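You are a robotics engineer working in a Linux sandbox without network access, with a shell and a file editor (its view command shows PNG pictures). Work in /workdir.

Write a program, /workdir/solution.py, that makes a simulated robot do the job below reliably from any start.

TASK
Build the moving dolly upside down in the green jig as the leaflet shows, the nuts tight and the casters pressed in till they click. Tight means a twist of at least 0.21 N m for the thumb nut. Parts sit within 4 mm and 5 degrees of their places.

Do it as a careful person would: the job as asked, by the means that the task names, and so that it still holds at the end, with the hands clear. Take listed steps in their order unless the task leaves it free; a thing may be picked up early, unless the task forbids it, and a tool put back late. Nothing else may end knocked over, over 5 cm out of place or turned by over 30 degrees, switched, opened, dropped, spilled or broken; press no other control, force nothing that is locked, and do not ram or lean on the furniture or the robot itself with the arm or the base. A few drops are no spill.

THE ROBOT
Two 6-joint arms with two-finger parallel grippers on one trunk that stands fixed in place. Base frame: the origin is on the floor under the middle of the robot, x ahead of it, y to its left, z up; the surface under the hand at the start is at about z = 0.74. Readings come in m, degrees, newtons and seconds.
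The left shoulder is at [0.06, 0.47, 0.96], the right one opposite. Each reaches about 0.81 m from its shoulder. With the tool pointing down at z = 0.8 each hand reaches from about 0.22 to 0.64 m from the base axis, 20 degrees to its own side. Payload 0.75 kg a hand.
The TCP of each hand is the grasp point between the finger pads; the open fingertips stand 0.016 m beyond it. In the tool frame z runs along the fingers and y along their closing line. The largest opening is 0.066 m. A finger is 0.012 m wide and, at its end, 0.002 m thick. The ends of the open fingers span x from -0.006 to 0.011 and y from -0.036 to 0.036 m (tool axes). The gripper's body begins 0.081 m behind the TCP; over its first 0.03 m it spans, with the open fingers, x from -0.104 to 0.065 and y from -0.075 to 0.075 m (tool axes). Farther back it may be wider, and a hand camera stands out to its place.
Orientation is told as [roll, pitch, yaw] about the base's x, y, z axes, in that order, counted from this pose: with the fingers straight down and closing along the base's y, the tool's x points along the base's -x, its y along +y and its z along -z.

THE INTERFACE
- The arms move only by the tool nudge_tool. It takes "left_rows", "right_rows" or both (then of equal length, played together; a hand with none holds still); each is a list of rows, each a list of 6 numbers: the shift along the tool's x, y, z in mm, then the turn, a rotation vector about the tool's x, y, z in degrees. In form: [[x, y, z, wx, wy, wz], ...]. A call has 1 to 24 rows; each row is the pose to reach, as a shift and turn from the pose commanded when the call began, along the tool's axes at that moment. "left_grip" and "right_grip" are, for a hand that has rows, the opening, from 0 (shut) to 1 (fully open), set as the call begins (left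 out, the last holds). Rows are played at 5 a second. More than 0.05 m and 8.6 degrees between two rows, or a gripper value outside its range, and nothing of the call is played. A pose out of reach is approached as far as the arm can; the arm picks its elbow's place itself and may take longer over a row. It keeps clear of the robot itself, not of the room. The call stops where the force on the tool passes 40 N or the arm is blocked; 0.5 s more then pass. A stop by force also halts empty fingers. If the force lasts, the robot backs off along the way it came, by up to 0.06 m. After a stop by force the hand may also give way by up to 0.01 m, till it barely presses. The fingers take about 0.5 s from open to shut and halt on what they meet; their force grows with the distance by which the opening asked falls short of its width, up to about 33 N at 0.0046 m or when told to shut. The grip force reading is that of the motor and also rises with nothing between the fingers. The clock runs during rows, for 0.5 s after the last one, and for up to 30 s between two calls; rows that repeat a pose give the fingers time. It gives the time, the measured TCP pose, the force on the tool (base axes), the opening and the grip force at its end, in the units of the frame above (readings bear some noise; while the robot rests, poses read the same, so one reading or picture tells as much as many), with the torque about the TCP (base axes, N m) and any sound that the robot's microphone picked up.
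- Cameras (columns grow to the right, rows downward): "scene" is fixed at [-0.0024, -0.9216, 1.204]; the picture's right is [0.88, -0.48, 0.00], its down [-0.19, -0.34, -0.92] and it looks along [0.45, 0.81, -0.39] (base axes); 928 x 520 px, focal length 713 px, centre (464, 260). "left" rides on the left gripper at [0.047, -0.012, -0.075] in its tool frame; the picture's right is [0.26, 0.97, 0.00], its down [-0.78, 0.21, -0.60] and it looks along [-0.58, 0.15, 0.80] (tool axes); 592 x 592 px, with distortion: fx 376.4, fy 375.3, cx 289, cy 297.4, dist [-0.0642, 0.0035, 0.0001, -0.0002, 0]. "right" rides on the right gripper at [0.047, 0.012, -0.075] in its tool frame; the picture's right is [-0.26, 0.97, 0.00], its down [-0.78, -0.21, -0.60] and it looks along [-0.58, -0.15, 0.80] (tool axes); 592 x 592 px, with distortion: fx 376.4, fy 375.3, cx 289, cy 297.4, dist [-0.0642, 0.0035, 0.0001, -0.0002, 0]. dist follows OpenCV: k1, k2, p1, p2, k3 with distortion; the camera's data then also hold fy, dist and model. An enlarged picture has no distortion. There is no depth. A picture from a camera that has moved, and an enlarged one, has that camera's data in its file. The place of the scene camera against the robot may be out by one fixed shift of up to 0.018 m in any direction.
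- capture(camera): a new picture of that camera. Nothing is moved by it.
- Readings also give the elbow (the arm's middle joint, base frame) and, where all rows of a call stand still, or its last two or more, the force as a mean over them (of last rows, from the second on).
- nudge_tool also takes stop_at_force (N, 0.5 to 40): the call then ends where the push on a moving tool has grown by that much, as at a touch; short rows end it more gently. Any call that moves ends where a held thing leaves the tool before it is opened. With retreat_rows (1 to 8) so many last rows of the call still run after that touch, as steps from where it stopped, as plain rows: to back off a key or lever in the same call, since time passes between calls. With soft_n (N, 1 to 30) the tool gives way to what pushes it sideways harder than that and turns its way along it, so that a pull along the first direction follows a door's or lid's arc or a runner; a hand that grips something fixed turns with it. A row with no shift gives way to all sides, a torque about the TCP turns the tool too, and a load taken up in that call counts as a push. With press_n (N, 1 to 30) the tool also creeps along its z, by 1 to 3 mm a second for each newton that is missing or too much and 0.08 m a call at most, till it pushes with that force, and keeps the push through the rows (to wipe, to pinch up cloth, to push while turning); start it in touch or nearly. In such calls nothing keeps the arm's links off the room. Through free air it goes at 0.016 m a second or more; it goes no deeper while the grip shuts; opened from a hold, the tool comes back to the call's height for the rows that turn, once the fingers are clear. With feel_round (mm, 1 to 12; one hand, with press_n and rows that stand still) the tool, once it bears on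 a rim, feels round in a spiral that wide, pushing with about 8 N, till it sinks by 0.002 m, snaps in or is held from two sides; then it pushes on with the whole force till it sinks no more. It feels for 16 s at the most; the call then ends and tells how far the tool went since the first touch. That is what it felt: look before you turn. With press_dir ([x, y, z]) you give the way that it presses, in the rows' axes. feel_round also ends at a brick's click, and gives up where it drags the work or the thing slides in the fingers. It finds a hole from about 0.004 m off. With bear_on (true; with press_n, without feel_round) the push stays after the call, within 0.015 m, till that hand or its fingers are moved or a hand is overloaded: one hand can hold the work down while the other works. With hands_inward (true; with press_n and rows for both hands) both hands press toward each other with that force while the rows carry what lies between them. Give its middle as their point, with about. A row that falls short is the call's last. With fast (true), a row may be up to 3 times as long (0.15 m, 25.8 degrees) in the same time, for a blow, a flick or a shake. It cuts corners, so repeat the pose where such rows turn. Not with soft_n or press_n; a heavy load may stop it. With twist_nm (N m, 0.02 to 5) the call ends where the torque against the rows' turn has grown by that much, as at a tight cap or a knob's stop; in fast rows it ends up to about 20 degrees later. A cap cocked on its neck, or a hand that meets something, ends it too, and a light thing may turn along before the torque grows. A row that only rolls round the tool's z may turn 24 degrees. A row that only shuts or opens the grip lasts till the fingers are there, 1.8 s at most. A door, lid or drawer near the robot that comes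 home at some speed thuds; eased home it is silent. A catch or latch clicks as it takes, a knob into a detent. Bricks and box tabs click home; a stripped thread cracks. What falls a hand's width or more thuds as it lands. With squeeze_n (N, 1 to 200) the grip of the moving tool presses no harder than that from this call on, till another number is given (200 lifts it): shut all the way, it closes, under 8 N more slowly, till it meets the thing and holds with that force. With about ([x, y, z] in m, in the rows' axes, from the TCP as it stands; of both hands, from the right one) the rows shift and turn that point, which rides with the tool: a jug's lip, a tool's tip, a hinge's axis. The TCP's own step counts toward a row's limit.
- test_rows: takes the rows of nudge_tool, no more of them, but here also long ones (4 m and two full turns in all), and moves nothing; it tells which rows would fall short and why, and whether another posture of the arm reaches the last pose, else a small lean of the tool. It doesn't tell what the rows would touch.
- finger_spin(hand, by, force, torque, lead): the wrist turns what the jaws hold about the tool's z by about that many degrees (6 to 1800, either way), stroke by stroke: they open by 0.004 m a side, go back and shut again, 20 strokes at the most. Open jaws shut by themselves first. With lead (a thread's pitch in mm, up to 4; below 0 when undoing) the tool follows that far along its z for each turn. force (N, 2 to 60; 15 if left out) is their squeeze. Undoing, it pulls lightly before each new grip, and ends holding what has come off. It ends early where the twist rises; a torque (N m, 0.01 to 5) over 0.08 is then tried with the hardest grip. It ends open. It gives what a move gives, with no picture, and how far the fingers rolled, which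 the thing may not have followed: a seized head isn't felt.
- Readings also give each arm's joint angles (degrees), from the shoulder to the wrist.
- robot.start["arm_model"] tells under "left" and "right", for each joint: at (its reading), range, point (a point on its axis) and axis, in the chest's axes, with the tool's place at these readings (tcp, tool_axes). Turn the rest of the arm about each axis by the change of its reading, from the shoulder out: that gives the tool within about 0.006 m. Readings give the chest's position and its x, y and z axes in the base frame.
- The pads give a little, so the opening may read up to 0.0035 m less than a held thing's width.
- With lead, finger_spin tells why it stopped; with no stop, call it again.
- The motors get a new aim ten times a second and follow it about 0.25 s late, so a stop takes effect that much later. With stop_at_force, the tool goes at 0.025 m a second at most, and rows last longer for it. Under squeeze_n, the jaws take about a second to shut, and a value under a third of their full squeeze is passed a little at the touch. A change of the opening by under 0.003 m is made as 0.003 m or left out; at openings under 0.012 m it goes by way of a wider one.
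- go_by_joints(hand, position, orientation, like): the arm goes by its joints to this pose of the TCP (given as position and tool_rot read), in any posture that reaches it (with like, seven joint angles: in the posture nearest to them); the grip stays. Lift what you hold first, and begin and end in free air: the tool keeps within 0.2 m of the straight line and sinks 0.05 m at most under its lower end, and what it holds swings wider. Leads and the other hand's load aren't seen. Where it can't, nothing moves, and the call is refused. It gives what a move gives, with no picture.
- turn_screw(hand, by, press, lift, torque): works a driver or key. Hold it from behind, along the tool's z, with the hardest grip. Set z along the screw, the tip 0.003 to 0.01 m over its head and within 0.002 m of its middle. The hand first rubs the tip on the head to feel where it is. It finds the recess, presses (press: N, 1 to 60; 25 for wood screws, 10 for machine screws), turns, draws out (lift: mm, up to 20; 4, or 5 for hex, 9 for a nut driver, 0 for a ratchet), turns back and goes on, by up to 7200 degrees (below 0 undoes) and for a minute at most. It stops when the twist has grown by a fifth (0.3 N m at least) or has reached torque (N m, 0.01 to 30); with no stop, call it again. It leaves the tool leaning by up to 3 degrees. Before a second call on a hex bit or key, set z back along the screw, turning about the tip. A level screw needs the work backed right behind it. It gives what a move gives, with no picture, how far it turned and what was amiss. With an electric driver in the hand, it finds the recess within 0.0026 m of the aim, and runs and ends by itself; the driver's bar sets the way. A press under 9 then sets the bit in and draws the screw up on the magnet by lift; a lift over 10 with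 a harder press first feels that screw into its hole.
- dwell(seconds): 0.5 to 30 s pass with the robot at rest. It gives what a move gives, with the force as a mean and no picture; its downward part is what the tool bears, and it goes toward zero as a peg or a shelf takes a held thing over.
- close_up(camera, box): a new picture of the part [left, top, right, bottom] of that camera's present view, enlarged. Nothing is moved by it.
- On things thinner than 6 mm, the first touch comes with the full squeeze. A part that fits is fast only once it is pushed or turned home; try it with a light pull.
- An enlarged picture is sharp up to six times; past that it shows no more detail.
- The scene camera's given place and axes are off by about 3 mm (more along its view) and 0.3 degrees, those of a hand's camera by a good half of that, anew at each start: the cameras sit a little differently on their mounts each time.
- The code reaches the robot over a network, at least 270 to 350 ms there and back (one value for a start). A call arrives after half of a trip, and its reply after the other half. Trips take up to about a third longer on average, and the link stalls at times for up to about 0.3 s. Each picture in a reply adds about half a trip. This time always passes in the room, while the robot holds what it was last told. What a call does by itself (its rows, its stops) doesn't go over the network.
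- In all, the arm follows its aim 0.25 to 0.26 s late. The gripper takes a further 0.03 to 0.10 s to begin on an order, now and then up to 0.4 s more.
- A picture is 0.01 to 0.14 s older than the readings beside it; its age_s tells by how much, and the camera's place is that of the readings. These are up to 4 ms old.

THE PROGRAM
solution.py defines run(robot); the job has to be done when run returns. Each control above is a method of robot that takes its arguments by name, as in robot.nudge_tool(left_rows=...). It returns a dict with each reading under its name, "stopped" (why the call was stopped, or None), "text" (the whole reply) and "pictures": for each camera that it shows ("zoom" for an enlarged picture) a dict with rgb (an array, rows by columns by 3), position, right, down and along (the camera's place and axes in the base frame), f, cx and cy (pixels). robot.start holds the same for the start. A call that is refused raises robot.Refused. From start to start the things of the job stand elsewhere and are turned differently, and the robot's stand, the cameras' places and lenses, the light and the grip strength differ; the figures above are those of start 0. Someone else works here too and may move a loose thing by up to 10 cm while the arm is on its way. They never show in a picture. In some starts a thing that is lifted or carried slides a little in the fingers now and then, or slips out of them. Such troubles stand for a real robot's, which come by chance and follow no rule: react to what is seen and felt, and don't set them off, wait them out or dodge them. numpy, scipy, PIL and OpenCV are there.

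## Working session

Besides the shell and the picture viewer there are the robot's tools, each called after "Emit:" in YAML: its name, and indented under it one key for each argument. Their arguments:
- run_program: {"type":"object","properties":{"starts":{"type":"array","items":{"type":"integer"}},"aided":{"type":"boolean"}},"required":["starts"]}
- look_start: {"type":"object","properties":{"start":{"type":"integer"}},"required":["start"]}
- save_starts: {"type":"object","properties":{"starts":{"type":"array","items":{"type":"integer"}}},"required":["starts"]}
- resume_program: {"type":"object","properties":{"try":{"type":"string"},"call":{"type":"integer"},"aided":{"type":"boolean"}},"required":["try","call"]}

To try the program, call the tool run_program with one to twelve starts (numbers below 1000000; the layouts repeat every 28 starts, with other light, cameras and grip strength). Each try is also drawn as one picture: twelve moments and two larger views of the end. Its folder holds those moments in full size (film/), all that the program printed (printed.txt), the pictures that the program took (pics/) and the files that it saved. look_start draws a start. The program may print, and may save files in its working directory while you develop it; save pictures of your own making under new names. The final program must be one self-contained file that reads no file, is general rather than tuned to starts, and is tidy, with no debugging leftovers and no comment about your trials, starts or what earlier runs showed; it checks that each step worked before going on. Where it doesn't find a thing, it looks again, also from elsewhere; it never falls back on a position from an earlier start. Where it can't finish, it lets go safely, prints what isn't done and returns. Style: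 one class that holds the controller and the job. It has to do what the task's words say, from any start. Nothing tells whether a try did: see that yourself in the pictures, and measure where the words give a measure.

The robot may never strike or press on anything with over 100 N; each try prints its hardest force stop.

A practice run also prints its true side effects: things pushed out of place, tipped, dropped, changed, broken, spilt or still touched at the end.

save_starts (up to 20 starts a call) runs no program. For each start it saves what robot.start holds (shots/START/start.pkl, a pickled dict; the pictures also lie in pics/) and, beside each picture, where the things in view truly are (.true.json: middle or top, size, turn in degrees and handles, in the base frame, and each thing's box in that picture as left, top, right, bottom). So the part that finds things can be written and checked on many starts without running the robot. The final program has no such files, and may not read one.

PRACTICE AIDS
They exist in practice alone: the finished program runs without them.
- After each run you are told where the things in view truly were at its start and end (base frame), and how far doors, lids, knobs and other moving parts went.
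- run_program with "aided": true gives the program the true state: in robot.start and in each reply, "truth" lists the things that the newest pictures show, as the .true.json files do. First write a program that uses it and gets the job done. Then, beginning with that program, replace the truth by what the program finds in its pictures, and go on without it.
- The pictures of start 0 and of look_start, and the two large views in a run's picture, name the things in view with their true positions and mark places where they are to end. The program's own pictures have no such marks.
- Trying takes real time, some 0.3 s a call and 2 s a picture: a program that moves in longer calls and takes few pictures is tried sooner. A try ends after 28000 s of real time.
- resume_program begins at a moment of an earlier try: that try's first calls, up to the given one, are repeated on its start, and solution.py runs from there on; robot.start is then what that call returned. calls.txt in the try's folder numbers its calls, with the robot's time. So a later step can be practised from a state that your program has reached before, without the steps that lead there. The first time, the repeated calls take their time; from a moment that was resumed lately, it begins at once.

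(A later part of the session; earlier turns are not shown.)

```bash
cd /workdir; cat dev/src/e_class.py | sed -n 780,1130p
```

```text
        near = [thing for thing in self.visible() if not among(thing, built) and touching(thing, point, 200)]
        found = refine(joined(built), np.eye(4), [view], pivoted(loose(0.8, 0.5, 0.15, 0.2), point), near, reaches=(8, 4, 3))
        self.note("offset", found.quality, found.count, step_to(found.frame @ pose(point), pose(point)))
        return found.frame if found.quality > 0.35 and found.count > 40 else np.eye(4)

    def standing(self, arm, goal):
        """How far the held thing's feet are from where they would be at a goal, along the goal's axes."""
        self.check_hold(arm)
        self.note("over", step_to(arm.held.frame, goal))
        if arm.held.score < 0.35:
            raise Trouble(f"the {arm.held.kind} is not seen in the fingers")
        feet = feet_of(arm.held.kind)
        return carry(inverse(goal) @ arm.held.frame, feet) - feet

    def lower_in(self, arm, goal, depth):
        """Feels for guides whose mouth is some depth above a goal, until the held thing is in. Returns the goal as felt."""
        thing, first = arm.held, arm.inside
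        guides, drift = guesses_at_guides(thing.kind, self.dice), np.zeros(2)
        entry, limit = shifted(goal, depth * Z), rad(6 if thing.kind == "caster" and arm.width != 27 else 25)
        for attempt in range(16):
            if thing.score < 0.35 or norm(arm.inside[:3, 2] - first[:3, 2]) > limit or self.awkwardness(arm, entry[None])[0] > 99:
                break
            aim = best_aim(guides)
            aside = np.r_[goal[:2, :2] @ (aim[:2] - drift), 0, 0, 0, aim[2]]
            way = self.ramp(arm, entry @ inverse(arm.inside), entry[:3, 3], arm.width)
            self.follow(arm, way([6, 14, 17, 14, 11] if attempt else [22, 18, 14, 11], aside))
            self.follow(arm, way([9, 7, 5], aside), 0.6)
            for heights in ([3, 1, -1, -2.5, -4], [-5.5, -7]):
                self.play(arm, way(heights, aside))
                feet = self.standing(arm, goal)
                sunk, landed = depth - feet[:, 2].max(), feet.mean(0)[:2]
                self.note("tap", aim * [1, 1, 57.3], landed, sunk, feet[-1, 2] - feet[0, 2])
                if sunk > 2.5 and norm(landed - aim[:2]) < 4 and thing.frame[2, 2] > (0.82 if thing.kind == "washer" else 0.97):
                    return goal @ pose(np.r_[landed, 0], about(Z, (feet[-1, 1] - feet[0, 1]) / 200))
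                if sunk < 0.3 and heights[-1] > -5:
                    break
            learn_from_miss(guides, feet)
            drift = np.clip(drift + 0.4 * (landed - aim[:2]), -2, 2)
        raise Trouble(f"the {thing.kind} does not go in")

    def work_down(self, arm, goal, enough):
        """Brings the held thing down its guides to near enough its goal, rocking it where it catches."""
        self.glide(arm, shifted(goal, -1.5 * Z) @ inverse(arm.inside), 4)
        for radius in (2, 3.5, 5, 5, 7, 0):
            height = self.standing(arm, goal)[:, 2].max()
            if height < enough:
                return
            tool, angle = shifted(goal, (height - 1) * Z) @ inverse(arm.inside), np.arange(18) * 0.7 + radius
            path = joints_for(arm, shifted(tool, radius * np.c_[np.cos(angle), np.sin(angle), 0 * angle]))
            self.play(arm, path + pushing(arm, path[0], -2 * Z, tool[:3, 3]))
            self.glide(arm, shifted(goal, max(height - 8, -1.5) * Z) @ inverse(arm.inside), 4)
            if step_to(self.tool(arm) @ arm.inside, goal)[2] < height - 5:
                self.glide(arm, shifted(goal, -1.5 * Z) @ inverse(arm.inside), 4)
        raise Trouble(f"the {arm.held.kind} does not go down")

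    def withdraw(self, arm):
        """Gets a hand clear after trouble, with what it holds set down."""
        thing = arm.held
        if thing and not self.holding(arm):
            self.grip(arm, 0)
        if thing and self.opening(arm) < 2:
            thing.frame, thing.score, arm.held = self.tool(arm) @ arm.inside, 0.0, None
        if arm.held:
            self.glide(arm, shifted(self.tool(arm), np.clip(140 - spot(self.tool(arm), TIP)[2], 0, 45) * Z), 5)
            self.check_hold(arm)
            as_it_is = pose(np.zeros(3), SYMMETRY["washer"][:, :3, :3] @ thing.frame[:3, :3])
            as_it_is = shifted(as_it_is, -carry(as_it_is[0], thing.form.corners)[:, 2].min() * Z)
            holes = self.holes(thing)
            holes = holes[(norm(holes[:, :2, 3] - thing.frame[:2, 3], axis=1) > 20) & (thing.score > 0.35)]
            anyhow = self.parking(thing, 100, as_it_is)
            for places in (self.parking(thing, 100), holes, anyhow, shifted(anyhow, 4 * Z), shifted(anyhow, 15 * Z)):
                if len(places) and self.awkwardness(arm, (places[:, None] @ SYMMETRY[thing.kind]).reshape(-1, 4, 4)).min() < 12:
                    break
            self.set_down(arm, places)
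        elif spot(self.tool(arm), TIP)[2] < 130:
            self.grip(arm, min(self.opening(arm) + 10, 66))
            exits = shifted(self.tool(arm), 60 * unit(np.outer([0.2, 1, 3, 9], Z) - self.tool(arm)[:3, 2]))
            free = np.isfinite(strain(joints_for(arm, exits))) * np.minimum(self.gaps(arm, exits, 66), 8)
            self.glide(arm, exits[free.argmax()])

    def persist(self, step, thing, *arguments, patience=9):
        """Does a step with a thing; after trouble, finds that thing again and starts over."""
        again = False
        while True:
            try:
                if again:
                    for arm in self.arms:
                        self.withdraw(arm)
                    if thing.home is not None:
                        thing.frame = thing.home
                        return None
                    self.relocate(thing)
                return step(thing, *arguments)
            except (Trouble, *NUMERICAL) as trouble:
                self.note("TROUBLE", trouble)
                again, patience = True, patience - {Lost: 9, Stuck: 5}.get(type(trouble), 1)
                if patience <= 0 or self.reading["t"] > TIME_ALLOWED:
                    raise

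    def lay(self, thing, seat, depth, fall=0):
        """Lays a thing into guides whose mouth is some depth above its seat; it may slide down the last bit."""
        if not self.seated(thing, seat):
            goal, depth = shifted(seat, fall * Z), depth - fall
            arm = self.fetch(thing, goal[None])
            goal = self.bring(arm, goal[None], depth + 24)
            felt = self.lower_in(arm, self.offset(self.check_hold(arm), goal[:3, 3]) @ goal, depth)
            self.work_down(arm, pose(felt[:3, 3], thing.frame[:3, :3]) if fall else felt, min(depth / 2.2, 5))
            self.let_go(arm)
            thing.frame = shifted(felt, -fall * Z)
            self.confirm(arm, thing, seat)
        thing.home, thing.frame = seat, moved(seat, self.miss(thing, seat) * [1, 1, 0, 0, 0, 1])

    @staticmethod
    def miss(thing, seat):
        """The step from a seat to a thing, as far as its symmetry tells."""
        steps = step_to(thing.frame, seat @ SYMMETRY[thing.kind])
        return steps[norm(steps[:, 3:], axis=1).argmin()]

    def seated(self, thing, seat):
        miss, flat = self.miss(thing, seat), thing.kind == "washer"
        rise = top_of(thing) - carry(seat, thing.form.corners)[:, 2].max()
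        return thing.score > SURE and norm(miss[:2]) < 4 and abs(rise) < 3.5 + 3 * flat and norm(miss[3:]) < rad(5 + 10 * flat)

    def confirm(self, arm, thing, seat):
        """Checks that a thing sits in its seat."""
        view = self.look(arm)
        found = self.refit(thing, [view], loose(2, 1, 1, 1))
        thing.frame, thing.score = found.frame, found.quality
        thing.frame = inverse(self.offset(view, seat[:3, 3])) @ found.frame
        self.note("laid", thing.kind, self.miss(thing, seat))
        if not self.seated(thing, seat):
            raise Trouble(f"the {thing.kind} does not lie in its place")

    # ------------------------------------------------------------ nuts

    def sweep(self, arm, nut, inside):
        """The headings through which a hand can turn a nut clockwise without letting go."""
        headings = -rad(np.arange(0, 720, 4))
        tools = pose(np.r_[nut.frame[:2, 3], SEATED], about(Z, headings[:90])) @ inverse(inside)
        good = strain(joints_for(arm, tools)) < 8
        good[good] = hand_gap(self.room(nut), tools[good], 42) > 1
        runs = np.split(np.arange(180), np.flatnonzero(~np.tile(good, 2)))
        return headings[max(runs, key=len)[1:]][:80]

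    def stroke(self, arm, centre, headings, grip, **options):
        """Sets the fingers, then turns the hand about a stud, following the thread."""
        upright = arm.inside[2, 2] < -0.99
        count = int(abs(headings[-1] - headings[0]) / rad(21 if upright else 7.5)) + 2
        headings = np.linspace(headings[0], headings[-1], count)[1:]
        sink = PITCH * np.minimum(headings - headings[0], 0) / (2 * np.pi)
        path = joints_for(arm, pose(centre + sink[:, None] * Z, about(Z, headings)) @ inverse(arm.inside))
        options.setdefault("lead", 0.5 if upright else 0.8)
        reply = self.play(arm, path, grip, pause=2 * (grip is not None), fast=upright and count > 2, **options)
        if grip:
            arm.trim = arm.trim + 0.5 * (path[-1] - self.joints(arm))
        return reply

    def nut_on(self, arm, nut, stud):
        """Where the arm's camera shows the middle of a nut on its stud, and how high it sits."""
        view = self.look(arm)
        nut.frame = pose(nut.frame[:3, 3], about(Z, np.arctan2(nut.frame[1, 0], nut.frame[0, 0])))
        found = self.refit(nut, [view], loose(1.5, 1.5, 0.7, 8))
        nut.frame, offset = found.frame, self.offset(view, stud)
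        place = spot(inverse(offset), found.frame[:3, 3])
        self.note("NUT", place, "in tool", inverse(self.tool(arm)) @ found.frame)
        if found.quality < 0.35 or min(norm(seen[:2] - stud[:2]) for seen in (place, nut.frame[:3, 3])) > 4.5:
            raise Trouble("the nut is not on its stud")
        height = np.clip(place[2], SEATED, stud[2] + NUT - NOSE)
        return nut.frame[:3, 3].copy(), height

    def tighten(self, arm, centre, headings):
        """Turns a seated nut in small steps until the twist is high or the fingers ride over its corners."""
        self.grip(arm, 0)
        least, lean = self.opening(arm), -arm.inside[2, 2]
        for heading in np.arange(headings[0], headings[-1] + rad(5), -rad(5))[:20]:
            reply = self.stroke(arm, centre, [heading, heading - rad(5)], None)
            twist = -self.tool(arm)[:3, 2] @ reply[arm.name + "_ft_torque"]
            least = min(least, self.opening(arm))
            self.note("step", twist, self.opening(arm))
            if twist > 0.15 + 0.35 * lean or (self.opening(arm) > least + 1.1 and twist > 0.15 + 0.15 * lean):
                return True
        return False

    def screw_on(self, nut, seat):
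        """Sets a nut on the plain nose of a stud, runs it down and tightens it."""
        stud = np.r_[seat[:2, 3], JIG_TOP + STUD]
        if norm(nut.frame[:2, 3] - stud[:2]) > 4 or nut.frame[2, 2] < 0.9 and nut.frame[2, 2] > -0.9:
            arm = self.fetch(nut, pose([stud + (NUT - NOSE) * Z]))
            goal = self.bring(arm, pose([stud + (NUT - NOSE) * Z]), NOSE + 24)
            seen = self.offset(self.check_hold(arm), stud) @ goal
            self.lower_in(arm, seen, NOSE)
            self.let_go(arm)
            nut.frame = goal
        holds = [(arm, inverse(pose(np.zeros(3), leaning(lean)) @ pose([-1.5 * bool(lean), 0, -12.5])), abs(lean) / 5)
                 for arm in self.arms for lean in range(-45, 46, 5)]
        arm, inside, _ = max(holds, key=lambda hold: len(self.sweep(hold[0], nut, hold[1])) - hold[2] + 3 * (hold[0] is self.right))
        headings, arm.inside = self.sweep(arm, nut, inside), inside
        self.note("sweep", arm.name, inside, np.degrees(headings[[0, -1]]))
        if len(headings) < 12:
            raise Stuck("no arm can turn the nut")
        self.use(arm)
        self.go(arm, joints_for(arm, pose(nut.frame[:3, 3] + 28 * Z, about(Z, headings[0])) @ inverse(inside)), 42)
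        centre, height = self.nut_on(arm, nut, stud)
        way = self.ramp(arm, pose(centre, about(Z, headings[0])) @ inverse(inside), centre, 42)
        self.follow(arm, way([22, 16, 10]))
        self.follow(arm, way([6, 3, 0]))
        seated = tight = False
        for _ in range(int(rad(4500) / (headings[0] - headings[-1])) + 3):
            if seated:
                seated, tight = False, self.tighten(arm, centre, headings)
            elif height > stud[2] + NUT - NOSE - 1:
                seated = self.stroke(arm, centre - 2 * Z, headings, 0, lead=0.8, twist_nm=0.3)["stopped"]
            else:
                seated = self.stroke(arm, centre, headings, 0, twist_nm=0.3 if height > SEATED + 2 else 0.18)["stopped"]
            if tight:
                break
            now = self.tool(arm) @ inside
            reached = headings[np.cos(headings - np.arctan2(now[1, 0], now[0, 0])).argmax()]
            nut.frame = shifted(nut.frame, (max(height - PITCH * (headings[0] - reached) / (2 * np.pi), SEATED) - height) * Z)
            self.stroke(arm, centre, [reached, headings[0]], 42)
            centre, height = self.nut_on(arm, nut, stud)
        self.grip(arm, 42)
        self.glide(arm, shifted(self.tool(arm), 30 * Z))
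        if not tight or self.nut_on(arm, nut, stud)[1] > SEATED + 3.5:
            raise Trouble("the nut does not run down tight")
        nut.home, nut.frame, nut.score = seat, pose(seat[:3, 3], nut.frame[:3, :3]), 1.0

    # ------------------------------------------------------------ casters

    def press_in(self, caster, seat):
        """Stands a caster in its socket and pushes it straight down, harder and harder, until it clicks."""
        arm = self.fetch(caster, seat[None])
        self.bring(arm, seat[None], STEM + 24)
        seen = self.offset(self.check_hold(arm), seat[:3, 3]) @ seat
        seen = self.lower_in(arm, seen, STEM)
        self.glide(arm, seen @ inverse(arm.inside), 3)
        self.check_hold(arm)
        posture = joints_for(arm, seen @ inverse(arm.inside))
        for force in range(4, 37, 3):
            reply = self.play(arm, [posture + pushing(arm, posture, -force * Z, seen[:3, 3])])
            self.note("press", force, reply[arm.name + "_ft_force"], step_to(self.tool(arm) @ arm.inside, seen))
            if "snap" in reply["text"] or "click" in reply["text"]:
                caster.home = seat
            if caster.home is not None or norm(reply[arm.name + "_ft_force"]) > 34:
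                break
        self.play(arm, [posture + pushing(arm, posture, -share * force * Z, seen[:3, 3]) for share in (0.7, 0.4, 0.2, 0)])
        self.let_go(arm)
        caster.frame = seen
        if caster.home is None:
            raise Trouble("the caster does not click in")
        self.confirm(arm, caster, seat)

    # ------------------------------------------------------------ the job

    def mount(self, kind, seat, step, *arguments):
        """Builds in one part; if the nearest is out of reach or sight, it turns to another."""
        for tries_left in range(3, -1, -1):
            thing = None
            try:
                thing = self.spare(kind, seat)
                self.persist(step, thing, seat, *arguments)
                self.note("DONE", kind)
                return
            except (Lost, Stuck):
                if not tries_left:
                    raise
                if thing:
                    thing.setbacks += 1

    def measure(self, *kinds):
        """Looks at the jig from its four corners and notes where the parts of some kinds lie in it."""
        views, parts = [], [thing for thing in self.visible() if thing.kind in GRIPS and thing.home is not None]
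        for x, y in ((1, 1), (-1, 1), (-1, -1), (1, -1)):
            arm, corner = self.left if y > 0 else self.right, np.array([PITCH_X * x, RAIL_Y * y, 30])
            self.use(arm)
            views.append(self.view_of(arm, corner, 230, [0.15 - 0.15 * x, -0.3 * y, -1]))
            views[-1].frame = inverse(self.offset(views[-1], corner, *parts)) @ views[-1].frame
        for thing in parts:
            if thing.kind in kinds:
                spread = loose(1.5, 0.2, 0.1, 0.7) if thing.form.size > 100 else loose(2, 1.5, 2, 4)
                found = self.refit(thing, best_views(views, thing.form, thing.frame, 3) or views, spread)
                self.note("measured", thing.kind, found.quality, step_to(found.frame, thing.home))
                if found.quality > SURE and thing.form.size > 100:
                    thing.frame = found.frame
                if found.quality > SURE and norm(step_to(found.frame, thing.home)[:3]) > 4.5:
                    print(f"A {thing.kind} seems to be out of its place.")

    def studs(self, height):
        """Seats on the studs, the one hardest to reach first."""
        places = [spot(board.frame, [x, 0, 0]) for board in self.all("board") for x in (-RAIL_Y, RAIL_Y)]
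        studs = np.array([spot(rail.frame, [x, 0, 0]) for rail in self.all("rail") for x in (-PITCH_X, PITCH_X)])
        places = [(place + studs[norm(studs - place, axis=1).argmin()]) / 2 for place in places]
        return [pose([x, y, height]) for x, y, _ in sorted(places, key=lambda place: -place[0] - 2 * place[1])]

    def lay_bars(self):
        for kind, y in (("rail", -RAIL_Y), ("slat", 0), ("rail", RAIL_Y)):
            self.mount(kind, pose([0, y, JIG_TOP]), self.lay, 7.7)
        self.measure("rail", "slat")

    def lay_boards(self):
        for side in (1, -1):
            ends = sorted((max(carry(rail.frame, np.outer([-1, 1], [PITCH_X, 0, BAR])), key=lambda end: side * end[0])
                           for rail in self.all("rail")), key=lambda end: end[1])
            seat = pose(np.r_[np.mean(ends, 0)[:2], JIG_TOP + BAR], about(Z, np.arctan2(*(ends[1] - ends[0])[1::-1])))
            self.mount("board", seat, self.lay, STUD - BAR)
            self.measure("rail", "slat", "board")

    def lay_washers(self):
        for holder in self.all("holder"):
            pegs = carry(holder.frame, np.array([[x, 0, 17] for x in PEGS]))
            for thing in self.loose_things():
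                if thing.kind != "washer" and depth_in(thing, pegs).max() > -13:
                    self.clear_away(thing)
        for seat in self.studs(SEATED - NUT - 1):
            self.mount("washer", seat, self.lay, JIG_TOP + STUD - seat[2, 3] + 1, 6)

    def screw_nuts(self):
        for seat in self.studs(SEATED):
            self.mount("nut", seat, self.screw_on)
        self.measure("board")

    def press_casters(self):
        for place in sorted(self.sockets(), key=lambda place: -place[0] - 2 * place[1]):
            self.mount("caster", pose(place, about(Z, -np.pi / 2)), self.press_in)
        self.measure("board", "nut", "caster")

    def build(self):
        """Does the leaflet's steps in their order and leaves the hands clear."""
        steps = {"finding the parts": self.survey, "the rails and the slat": self.lay_bars, "the boards": self.lay_boards,
                 "the washers": self.lay_washers, "the nuts": self.screw_nuts, "the casters": self.press_casters}
        try:
            for name, step in list(steps.items()):
                step()
                del steps[name]
        except (Trouble, *NUMERICAL) as trouble:
            self.note("FAILED", trouble)
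            print(f"Stopped: {trouble}. Not done: {'; '.join(steps)}.")
        for arm in self.arms:
            for step in (self.withdraw, self.withdraw, self.park):
                try:
                    step(arm)
                except (Trouble, *NUMERICAL) as trouble:
                    print(f"While clearing the hands: {trouble}.")


def run(robot):
    Builder(robot).build()
```

```bash
cd /workdir; cat dev/src/d_arm.py; cat dev/src/b_parts.py
```

```text
# ---------------------------------------------------------------- arms

UPPER_ARM, FOREARM, HAND = np.hypot(60, 300), 300.0, 199.7
CRANK = np.arctan2(60, 300)
TOOL_AXES = np.array([[0.0, 0, 1], [0, 1, 0], [-1, 0, 0]])
LOWEST = rad([-120, -80, 14, -130, 14, -166])
HIGHEST = rad([120, 68.5, 160, 130, 119, 166])
FRICTION = rad([0.27, 0.75, 0.48, 0.12, 0.1, 0.33])
STIFFNESS = 1000 * np.array([170, 170, 170, 22, 22, 22])


def forward(joints, longer=(0, 0)):
    """The tool's pose from the shoulder."""
    q = np.moveaxis(joints, -1, 0)
    out = (UPPER_ARM + longer[0]) * np.sin(q[1] + CRANK) + (FOREARM + longer[1]) * np.sin(q[1] + q[2])
    up = (UPPER_ARM + longer[0]) * np.cos(q[1] + CRANK) + (FOREARM + longer[1]) * np.cos(q[1] + q[2])
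    axes = about(Z, q[0]) @ about(Y, q[1] + q[2] - np.pi / 2) @ about(X, q[3]) @ about(Y, q[4])
    axes = axes @ about(X, q[5]) @ TOOL_AXES
    return pose(np.stack([out * np.cos(q[0]), out * np.sin(q[0]), up], -1) + HAND * axes[..., 2], axes)


def backward(frame, longer=(0, 0)):
    """The joints for a pose from the shoulder, with the elbow up and the wrist bent forward."""
    wrist = frame[..., :3, 3] - HAND * frame[..., :3, 2]
    upper, fore = UPPER_ARM + longer[0], FOREARM + longer[1]
    span = np.clip(norm(wrist, axis=-1), 20, upper + fore - 0.01)
    bearing = np.arctan2(wrist[..., 1], wrist[..., 0])
    slant = np.arctan2(norm(wrist[..., :2], axis=-1), wrist[..., 2])
    shoulder = slant - np.arccos((upper ** 2 + span ** 2 - fore ** 2) / (2 * upper * span)) - CRANK
    forearm = slant + np.arccos((fore ** 2 + span ** 2 - upper ** 2) / (2 * fore * span))
    rest = about(Y, np.pi / 2 - forearm) @ about(Z, -bearing) @ frame[..., :3, :3] @ TOOL_AXES.T
    return np.stack([bearing, shoulder, forearm - shoulder, np.arctan2(rest[..., 1, 0], -rest[..., 2, 0]),
                     np.arccos(np.clip(rest[..., 0, 0], -1, 1)),
                     np.arctan2(rest[..., 0, 1], rest[..., 0, 2])], -1)


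def levers(joints):
    """How strongly the arm's weight pulls on each joint, from -1 to 1."""
    q = np.moveaxis(joints, -1, 0)
    level, slope = np.sin(q[1] + q[2]), -np.cos(q[1] + q[2])
    roll = -level * np.sin(q[3]) * np.sin(q[4])
    pitch = level * np.cos(q[3]) * np.cos(q[4]) - slope * np.sin(q[4])
    return np.stack([0 * level, (np.sin(q[1] + CRANK) + level) / 2, level, roll, pitch, 0 * level], -1)


def sag(joints):
    return levers(joints) * rad([0, 1.3, 0.6, 0.55, 0.45, 0])


def strain(joints):
    """A cost for postures near the ends of the arm's reach; infinite beyond them."""
    margin = np.minimum(joints - LOWEST, HIGHEST - joints)
    cost = (np.maximum(0, 1 - margin / rad([10, 5, 42, 30, 12, 15])) ** 2 * [1, 1, 12, 2, 2, 1]).sum(-1)
    return np.where((margin > 0).all(-1), cost, np.inf)


# An arm's errors: place and turn of its shoulder, joint offsets, bending under its own weight,
# link lengths, and place and turn of its camera.
ERROR_SPREAD = np.r_[200, 200, 40, rad([0.4, 0.4, 20]), rad([0.01, 1, 1, 3, 3, 3]),
                     rad([0.01, 0.5, 0.5, 0.3, 0.3, 0.01]), 1, 1, 0.6, 0.6, 0.6, rad([0.2, 0.2, 0.2])]


def shoulder_frame(arm, errors):
    return moved(pose(arm.shoulder), errors[:6])


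def camera_frame(arm, joints, errors=None):
    errors = arm.errors if errors is None else errors
    true = joints + errors[6:12] + errors[12:18] * levers(joints)
    return shoulder_frame(arm, errors) @ forward(true, errors[18:20]) @ moved(inverse(arm.fingers), errors[20:])


def tool_frame(arm, joints):
    """Where the fingers truly are when the joints read so."""
    return camera_frame(arm, joints) @ arm.fingers


def joints_for(arm, frame):
    """What the joints read when the fingers truly are at this pose."""
    errors = arm.errors
    flange = inverse(shoulder_frame(arm, errors)) @ frame @ inverse(moved(inverse(arm.fingers), errors[20:]) @ arm.fingers)
    joints = backward(flange, errors[18:20]) - errors[6:12]
    return joints - errors[12:18] * levers(joints)


def pushing(arm, joints, force, point):
    """How far the joints must aim beyond a posture for a point on the tool to push with a force."""
    local = spot(inverse(tool_frame(arm, joints)), point)
    return force @ slopes(lambda q: spot(tool_frame(arm, q), local), joints, [1e-5] * 6) / STIFFNESS


def adjust(arm):
    """Fits the arm's errors to all its sightings of things whose place is known."""
    joints = np.array([s.joints for s in arm.sightings])
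    relative = np.array([s.relative for s in arm.sightings])
    wanted = np.array([s.frame for s in arm.sightings])
    scales = np.array([s.scale for s in arm.sightings])

    def misses(errors):
        return (scales @ step_to(camera_frame(arm, joints, errors) @ relative, wanted)[..., None]).ravel()

    for rounds_done in range(5):
        miss, rates = misses(arm.errors), slopes(misses, arm.errors, 1e-4 * ERROR_SPREAD)
        weight = np.repeat(1 / (1 + (miss.reshape(-1, 6) ** 2).sum(1) / 30), 6)
        weight = np.maximum(weight, 1.0 if rounds_done < 2 else 0.0)
        matrix = rates.T @ (rates * weight[:, None]) + np.diag(ERROR_SPREAD ** -2)
        arm.errors = arm.errors - np.linalg.solve(matrix, rates.T @ (weight * miss) + arm.errors / ERROR_SPREAD ** 2)
    arm.doubt = inverse(matrix)


# ---------------------------------------------------------------- room

GAPS = (0, 1, 2, 4, 6, 9, 14, 20)


def relief(things):
    """The height of the things over each square millimetre of the table, widened by each gap."""
    height = np.zeros(CELLS, np.float32)
    for thing in things:
        for body in thing.form.bodies:
            corners = carry(thing.frame, body.corners)[:, :2] - CORNER
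            low = np.clip(np.floor(corners.min(0)), 0, CELLS).astype(int)
            high = np.clip(np.ceil(corners.max(0)) + 1, 0, CELLS).astype(int)
            x, y = np.arange(low[0], high[0])[:, None] + CORNER[0], np.arange(low[1], high[1]) + CORNER[1]
            top = np.full((len(x), len(y)), np.inf, np.float32)
            bottom = -top
            for a, b, c, d in body.planes @ inverse(thing.frame):
                level = -(a * x + b * y + d - 0.2) / (c if abs(c) > 1e-4 else 1e-4)
                top, bottom = (np.minimum(top, level), bottom) if c > -1e-4 else (top, np.maximum(bottom, level))
            patch = height[low[0]:high[0], low[1]:high[1]]
            patch[:] = np.maximum(patch, np.where(top >= bottom, top, 0))
    layers = [height.astype(np.float16)]
    for widen in np.diff(GAPS):
        height = cv2.dilate(height, cv2.getStructuringElement(cv2.MORPH_ELLIPSE, (2 * widen + 1,) * 2))
        layers.append(height.astype(np.float16))
    return np.stack(layers, -1)


def clearance(room, points):
    """About how far each point is from the relief, up to the widest gap; below zero inside it."""
    cell = np.clip(np.rint(points[..., :2] - CORNER), 0, np.array(CELLS) - 1).astype(int)
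    over = points[..., 2:].astype(np.float32) - room[cell[..., 0], cell[..., 1]]
    gaps = np.float32(np.r_[0, GAPS[:-1]])
    distance = np.minimum(np.hypot(gaps, np.maximum(over, 0)).min(-1), GAPS[-1])
    return np.where(over[..., 0] < 0, over[..., 0], distance)


def hand_shape():
    """Points on the shut gripper, the way each moves as it opens, and the extra room each needs."""
    points, ways = [], []
    for side in (-1, 1):
        blade = finger_blade(side, 0).edges
        fine, coarse = wire(blade, 4), wire(blade, 11)
        points += [fine[fine[:, 2] > -4], coarse[coarse[:, 2] <= -4], wire(finger_root(side, 0).edges, 24)]
        ways += [np.tile(side * Y / 2, (sum(map(len, points[-3:])), 1))]
    for body in (block(64, 152, -112, -81), block(26, 44, -96, -63, (58, 0)), block(84, 66, -165, -108, (-72, 0)),
                 block(56, 56, -235, -112)):
        points.append(np.r_[wire(body.edges, 26), skin(body, 34)[0]])
        ways.append(0 * points[-1])
    points = np.vstack(points)
    return points, np.vstack(ways), np.clip(-points[:, 2] / 20, 0, 4)


HAND_POINTS, HAND_WAYS, HAND_SPARE = hand_shape()


def hand_gap(room, tools, openings):
    """The least clearance of the gripper at each of some poses."""
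    openings, gaps = np.broadcast_to(openings, len(tools)), [[]]
    for first in range(0, len(tools), 400):
        points = HAND_POINTS + HAND_WAYS * openings[first:first + 400, None, None]
        gaps.append((clearance(room, carry(tools[first:first + 400], points)) - HAND_SPARE).min(1))
    return np.concatenate(gaps)


def resting_height(room, form, frame):
    """The level on which a shape would rest if it were lowered, or None if it would not lie steady."""
    points = carry(frame, np.r_[form.points, form.hull])
    cell = np.clip(np.rint(points[:, :2] - CORNER), 0, np.array(CELLS) - 1).astype(int)
    under, around = room[cell[:, 0], cell[:, 1], 0], room[cell[:, 0], cell[:, 1], 5]
    level = float(around.max())
    local = (points - points.mean(0)) @ frame[:3, :3] if form.size > 100 else points - points.mean(0)
    borne = local[under > level - 0.7, :2] / np.abs(local[:, :2]).max(0)
    steady = all((borne * sign > 0.45).all(1).any() for sign in ([1, 1], [1, -1], [-1, 1], [-1, -1]))
    return level if steady and (form.size > 100 or under.min() > level - 0.7) else None


def rests_of(kind):
    """The poses in which a kind can lie at the table's origin."""
    yaws = about(Z, rad(np.arange(0, 360, 15)))
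    if kind == "caster":
        return np.concatenate([pose(lift * Z - yaws @ rest @ AXLE, yaws @ rest) for rest, lift in CASTER_RESTS])
    if kind == "nut":
        return np.r_[pose(NUT * Z, yaws), pose(13.85 * Z, yaws @ about(X, np.pi / 2))]
    return pose(-FORMS[kind].corners[:, 2].min() * Z, about(Z, rad([0, 90, 0, 90, 30, 60, 120, 150])))


# ---------------------------------------------------------------- grips

TIP = np.array([3.0, 0, 16])
DOWN = np.diag([-1.0, 1, -1])


def grip_set(rows):
    """Grips from rows of (fingertips' middle, tool axes, width, cost, purpose) in a thing's own frame.

    A grip's purpose is to "fit" the thing, only to "turn" it over, or only to "shift" it as it lies.
    """
    tips, axes, widths, costs, purposes = (np.array(column) for column in zip(*rows))
    return SimpleNamespace(poses=pose(tips, axes) @ pose(-TIP), widths=1.0 * widths, costs=costs, purposes=purposes)


def leaning(lean, roll=0):
    return about(X, rad(roll)) @ about(Y, rad(lean)) @ DOWN


def bar_grips(widths, top, offsets, pinned=True):
    """Across a bar of these widths at the fingertips' three heights, by its faces where it has toppled, or by a pin."""
    rows = [([x, 0, z], leaning(lean, roll), width, (x / 25) ** 2 + (lean / 45) ** 2 + (roll / 7) ** 2 + (z - 7) ** 2 / 12 + 2 * (lean < -35), "fit")
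            for x in offsets for z, width in zip((7, 11, 14), widths) for lean in range(-50, 51, 10)
            for roll in (-12, -6, 0, 6, 12) if z + width / 2 * np.sin(rad(abs(roll))) < top - 4]
    rows += [([x, widths[0] / 2 - 12, top / 2], about(X, -np.pi / 2) @ leaning(lean), top, (x / 25) ** 2 + (lean / 45) ** 2, "turn")
             for x in (-40, 0, 40) for lean in range(-45, 46, 15)]
    rows += [([PITCH_X, 0, top + 10] + 4 * axes[:, 2], axes, 7.5, 14, "turn")
             for lean in (-45, -30, 30, 45) for axes in about(Z, rad(np.arange(0, 360, 30))) @ leaning(lean) if pinned]
    return grip_set(rows)


def rim_tip(lean, depth):
    """Where the fingertips are when they reach some depth past the middle of a disc."""
    return [-2 * np.cos(rad(lean)), 0, 0] + leaning(lean)[:, 2] * depth


def washer_grips():
    """By the rim: past it on a peg, or with the very tips where it lies flat."""
    rows = [(rim_tip(lean, 3), leaning(lean), 26, (lean / 25) ** 2, "fit") for lean in range(-50, 51, 5)]
    for lean in range(-30, 31, 10):
        along = leaning(lean)[:, 0]
        rows.append((4.8 * np.sign(along[2]) * along, leaning(lean), 26, 6 + (lean / 12) ** 2, "fit"))
    return grip_set(rows)


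def nut_grips():
    """By the rim, from above or, to turn it over, from below."""
    rows = [(about(Z, rad(yaw)) @ rim_tip(lean, depth), about(Z, rad(yaw)) @ leaning(lean, roll), 27.7,
             (lean / 25) ** 2 + (roll / 7) ** 2 + (yaw / 9) ** 2 + (3 - depth) / 2, "fit")
            for lean in (-55, -48, -40, -30, -20, -10, 0, 10, 20, 30, 40, 48, 55)
            for depth in (3, 0) for yaw in (0, -12, 12) for roll in (0, -12, 12)]
    flipped = np.array([1, -1, -1])
    return grip_set(rows + [(rim_tip(lean, 0) * flipped, leaning(lean) * flipped[:, None], 27.7, 1, "turn")
                            for lean in (-70, -60, -50, -40, -30, 0, 30, 40, 50, 60, 70)])


def caster_grips():
    """By the faces of the fork, by its edges, by the stem, or by the tread of the wheel."""
    rows = []
    for flip, flare in ((1, 0.36), (-1, 0.21)):
        flipped = np.array([flip, flip, 1])
        rows += [([4, 0, 17], leaning(lean) * flipped, 27, (lean / 30) ** 2 + 2 * (lean == 0) + (flip < 0), "fit" if abs(lean) < 35 else "turn")
                 for lean in range(-60, 61, 10)]
        for side in (-1, 1):
            lying = np.array([Z, side * X, side * Y]).T
            for lean in (-45, -30, -15, 0, 15, 30, 38, 45, 52):
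                axes = leaning(lean)
                tip = [15.8, 0, 8.8] + 14 * axes[:, 2] + (4.8 + 14 * flare) * axes[:, 0] if lean > 10 else [6 - lean / 12, 0, -2]
                rows.append(([1.3, 0, 0] + lying @ tip, about(Y, rad(5.2)) @ lying @ axes * flipped, 35, (lean / 60) ** 2, "turn"))
            for lean, along in ((-40, 9), (-18, 9.5), (3 if flip < 0 else -5, 11)):
                for axes in (lying @ leaning(lean, roll) for roll in (-46, -33, -18, 0, 18, 33, 46)):
                    rows.append((4 * unit(axes[:, 2] * [1, 1, 0]) - along * Z, axes * flipped, 9.2, 2, "turn"))
            rows += [(AXLE - 4 * side * Y, about(Y, rad(22 + yaw)) @ lying @ leaning(lean) * flipped, 50, 2 + (lean / 50) ** 2, "shift")
                     for yaw in (-44, -22, 0, 22, 44) for lean in (-45, -30, 0, 30, 45) if yaw + lean > -40 and (yaw < 40 or lean > -10)]
    return grip_set(rows)


GRIPS = {"slat": bar_grips((40, 40, 40), BAR, (-80, -60, -40, -20, 0, 20, 40, 60, 80)),
         "rail": bar_grips((56, 56, 52), BAR, (-50, -30, -15, 0, 15, 30, 50)),
         "board": bar_grips((50, 50), BOARD, (-50, -30, -15, 0, 15, 30, 50), pinned=False),
         "washer": washer_grips(), "nut": nut_grips(), "caster": caster_grips()}
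SYMMETRY = {kind: pose(np.zeros(3), about(Z, np.arange(count) * 2 * np.pi / count))
            for kind, count in (("slat", 2), ("rail", 2), ("board", 2), ("washer", 24), ("nut", 10), ("caster", 1))}
SLIDES = pose(np.outer([-7, 7, -14, 14], X))


def slips(form):
    """Ways in which a shape may have swung or slid between the pads, in the tool frame."""
    pad, angles = TIP - 4 * Z, np.array([6] if form.size > 100 else [8, 16, 30, 45, 60])
    return np.r_[pose(pad, about(Y, rad(np.r_[angles, -angles]))) @ pose(-pad), pose([7 * X, -7 * X, 6 * Z, -6 * Z])]


def efforts(arm, room, frames, poses, widths, axial=False, lenient=False):
    """For each frame of a thing and each grip, how awkward it is for an arm; infinite if impossible.

    The hand must also be able to rise from there and, if axial, to draw back along its fingers.
    """
    tools = frames[:, None] @ poses
    slant = np.degrees(np.arccos(np.clip(-tools[..., 2, 2], -1, 1)))
    wrist = spot(tools, (-HAND - 60) * Z) - arm.shoulder - arm.errors[:3]
    likely = (slant < 68 + 10 * lenient) & (np.abs(tools[..., 2, 1]) < 0.75 + 0.1 * lenient)
    likely &= (wrist[..., 0] > 150) | (wrist[..., 2] > 0) | lenient
    cost, limit = np.where(likely, np.maximum(slant - 50, 0) / 5, np.inf), 14 + 16 * lenient
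    exits = [] if lenient else [shifted(tools, 45 * Z)] + [tools @ pose(-70 * Z)] * axial
    for weight, there in zip((1, 0.2, 0.2), [tools] + exits):
        if (cost < limit).any():
            cost[cost < limit] += weight * strain(joints_for(arm, there[cost < limit]))
    likely = cost < limit
    gaps = hand_gap(room, tools[likely], np.broadcast_to(np.minimum(widths + 7, 66), cost.shape)[likely])
    cost[likely] += np.where(gaps > 0.5 - 2.5 * lenient, np.maximum(5 - gaps, 0) ** 2 / 3, np.inf)
    return np.where(likely, cost, np.inf)


# ---------------------------------------------------------------- finding guides by touch

def feet_of(kind):
    """The points with which a kind meets its guides."""
    return np.outer([-1, 1], 100 * X) if FORMS[kind].size > 100 else FORMS[kind].corners[:, 2].min() * Z[None]


def guesses_at_guides(kind, dice):
    """A weighted cloud of guesses (x, y, yaw) at where some guides truly are, from where they were seen."""
    ends, lengthwise = feet_of(kind)[:, 0], kind in ("rail", "slat")
    spread = (1.6, 0.8, 0.3) if lengthwise else (1.1, 1.1, 0.3) if kind in ("board", "caster") else (0.8, 0.8, 0)
    cloud = dice.standard_normal((600, 3)) * np.exp(0.35 * dice.standard_normal((600, 1))) * spread
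    cloud = np.clip(np.r_[cloud, -cloud], -4.5, 4.5) * [1, 1, rad(1) * ends.any()]
    return SimpleNamespace(ends=ends, lengthwise=lengthwise, cloud=cloud, weights=np.ones(len(cloud)))


def foot_places(guides, shifts):
    return shifts[..., None, :2] + shifts[..., None, 2:] * np.outer(guides.ends, [0, 1])


def entry_chances(guides, places):
    """For each guess and each foot set down this far from its seen place, the chance that it goes in."""
    miss = places[..., None, :, :] - foot_places(guides, guides.cloud)
    if guides.lengthwise:
        miss[..., 0] = np.maximum(miss[..., 0] * np.sign(guides.ends), 0)
    return 0.5 + 0.5 * np.tanh((1.4 - norm(miss, axis=-1)) / 0.5)


def best_aim(guides):
    """The shift that most likely gets all feet in."""
    shifts = np.r_[np.zeros((1, 3)), guides.cloud[:400] * [0.9, 0.9, 0.6]]
    return shifts[(entry_chances(guides, foot_places(guides, shifts)).prod(-1) @ guides.weights).argmax()]


def learn_from_miss(guides, feet):
    """Weighs the guesses anew after the feet stayed out; of two, a much lower one has probably gone in."""
    chances, high, low = entry_chances(guides, feet[:, :2]), feet[:, 2].argmax(), feet[:, 2].argmin()
    if feet[high, 2] > feet[low, 2] + 2:
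        guides.weights *= (1.1 - chances[:, high]) * (0.3 + chances[:, low])
    else:
        guides.weights *= (1.15 - chances.prod(1)) * (2 - chances).prod(1)
    guides.weights /= guides.weights.max()


# ---------------------------------------------------------------- the controller and the job


# ---------------------------------------------------------------- parts

JIG_TOP, BAR, BOARD, STUD, DOWEL = 12.0, 21.0, 18.0, 54.5, 38.0
PITCH_X, RAIL_Y, SOCKET_Y = 78.0, 100.0, 142.0
RACK_HOLES, RACK_TOP, PEGS = (-112.5, -37.5, 37.5, 112.5), 19.0, (-90, -30, 30, 90)
NUT, STEM, AXLE = 7.3, 16.0, np.array([15.8, 0, 40.5])


def jig_shape():
    parts = [block(248.2, 318.1, 0, JIG_TOP, colour="green")]
    for end in (-1, 1):
        for y in (-133, -67, -25, 25, 67, 133):
            parts.append(block(23.8, 7, JIG_TOP, JIG_TOP + 7, (end * 72.5, y)))
        for y in (-RAIL_Y, 0, RAIL_Y):
            parts.append(block(10.6, 29, JIG_TOP, JIG_TOP + 7, (end * 112, y)))
        parts += [rim(3.5, JIG_TOP, (end * 113, y)) for y in (-149.1, 149.1)]
    return shape(parts, 14)


def pins(top, tip):
    return [lathe([(3.75, BAR), (3.75, top - 1.5), (tip, top)], (x, 0), sides=12) for x in (-PITCH_X, PITCH_X)]


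def rail_shape():
    carpet = solid(np.r_[rectangle(206, 52, 0), rectangle(210, 56, 2), rectangle(210, 56, 10), rectangle(207, 53, 13)])
    return shape([block(206, 52, 13, BAR, colour="wood"), carpet] + pins(STUD, 3), 9)


def board_shape():
    holes = [rim(4.5, BOARD, (x, 0)) for x in (-RAIL_Y, 0, RAIL_Y)]
    sockets = [rim(radius, BOARD, (x, 0)) for x in (-SOCKET_Y, SOCKET_Y) for radius in (5.1, 12)]
    return shape([block(320, 50, 0, BOARD, colour="wood")] + holes + sockets, 10)


def holder_shape():
    pegs = [lathe([(radius, low), (radius, high)], (x, 0), sides=12)
            for x in PEGS for radius, low, high in ((7, 6, 16), (3.7, 16, 24))]
    return shape([block(250, 36, 0, 6, colour="tan")] + pegs, 8)


def caster_shape():
    axle = pose(AXLE, about(X, -np.pi / 2))
    plate = ((-13.4, 8.1), (-13.8, 9.8), (19.6, 8.1), (23.3, 43.7), (20.3, 47.4), (9.4, 47.4), (6.9, 45.8))
    parts = [lathe([(3.5, -STEM), (4.9, 2.3 - STEM), (4.9, 0)], colour="steel", sides=12),
             lathe([(15.8, 0), (15.8, 7.3)], colour="steel"),
             block(33.3, 22.9, 8.4, 10.6, (2.95, 0)),
             lathe([(24.5, -7.1), (25, -5.6), (25, 5.6), (24.5, 7.1)], colour="red", sides=24, frame=axle)]
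    for side in (-1, 1):
        parts += [solid([[x, side * y, z] for y in (11.55, 13.35) for x, z in plate], "steel"),
                  rim(14.6, side * 9, facing=side, frame=axle), rim(4.4, side * 14.8, facing=side, frame=axle)]
    form = shape(parts, 5)
    form.colours[(form.colours == "red") & (norm((form.points - AXLE)[:, [0, 2]], axis=1) < 14.6)] = "steel"
    return form


def finger_blade(side, opening):
    """The wedge of one finger in the tool frame."""
    corners = [[x, side * (opening / 2 + y), z]
               for xs, ys, z in (((-1.8, 7.8), (0.2, 3.4), 16), ((-23.7, 20.4), (6.3, 28.8), -45))
               for x in xs for y in ys]
    return solid(corners)


def finger_root(side, opening):
    return block(60, 29, -85, -45, (3, side * (opening / 2 + 20.5)))


FORMS = {
    "jig": jig_shape(),
    "leaflet": shape([solid([[x, y, z] for y in (-208, 208) for x, z in ((0, 0), (142, 268), (215, 0))], "paper")], 24),
    "rack": shape([block(285, 40, 0, RACK_TOP, colour="oak")] + [rim(5.5, RACK_TOP, (x, 0)) for x in RACK_HOLES], 9),
    "holder": holder_shape(),
    "slat": shape([block(210, 40, 0, BAR, colour="wood")] + pins(DOWEL, 2.8), 9),
    "rail": rail_shape(),
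    "board": board_shape(),
    "washer": shape([lathe([(13, -1), (13, 1)], colour="grey", sides=24), rim(4.4, 1), rim(4.4, -1, facing=-1)], 3),
    "nut": shape([lathe([(14.56, -3.6), (14.56, NUT)], colour="dark", sides=10), lathe([(9, -NUT), (9, -3.6)]),
                  rim(4.1, NUT), rim(4.1, -NUT, facing=-1)], 4),
    "caster": caster_shape(),
}
JIG = FORMS["jig"]
```

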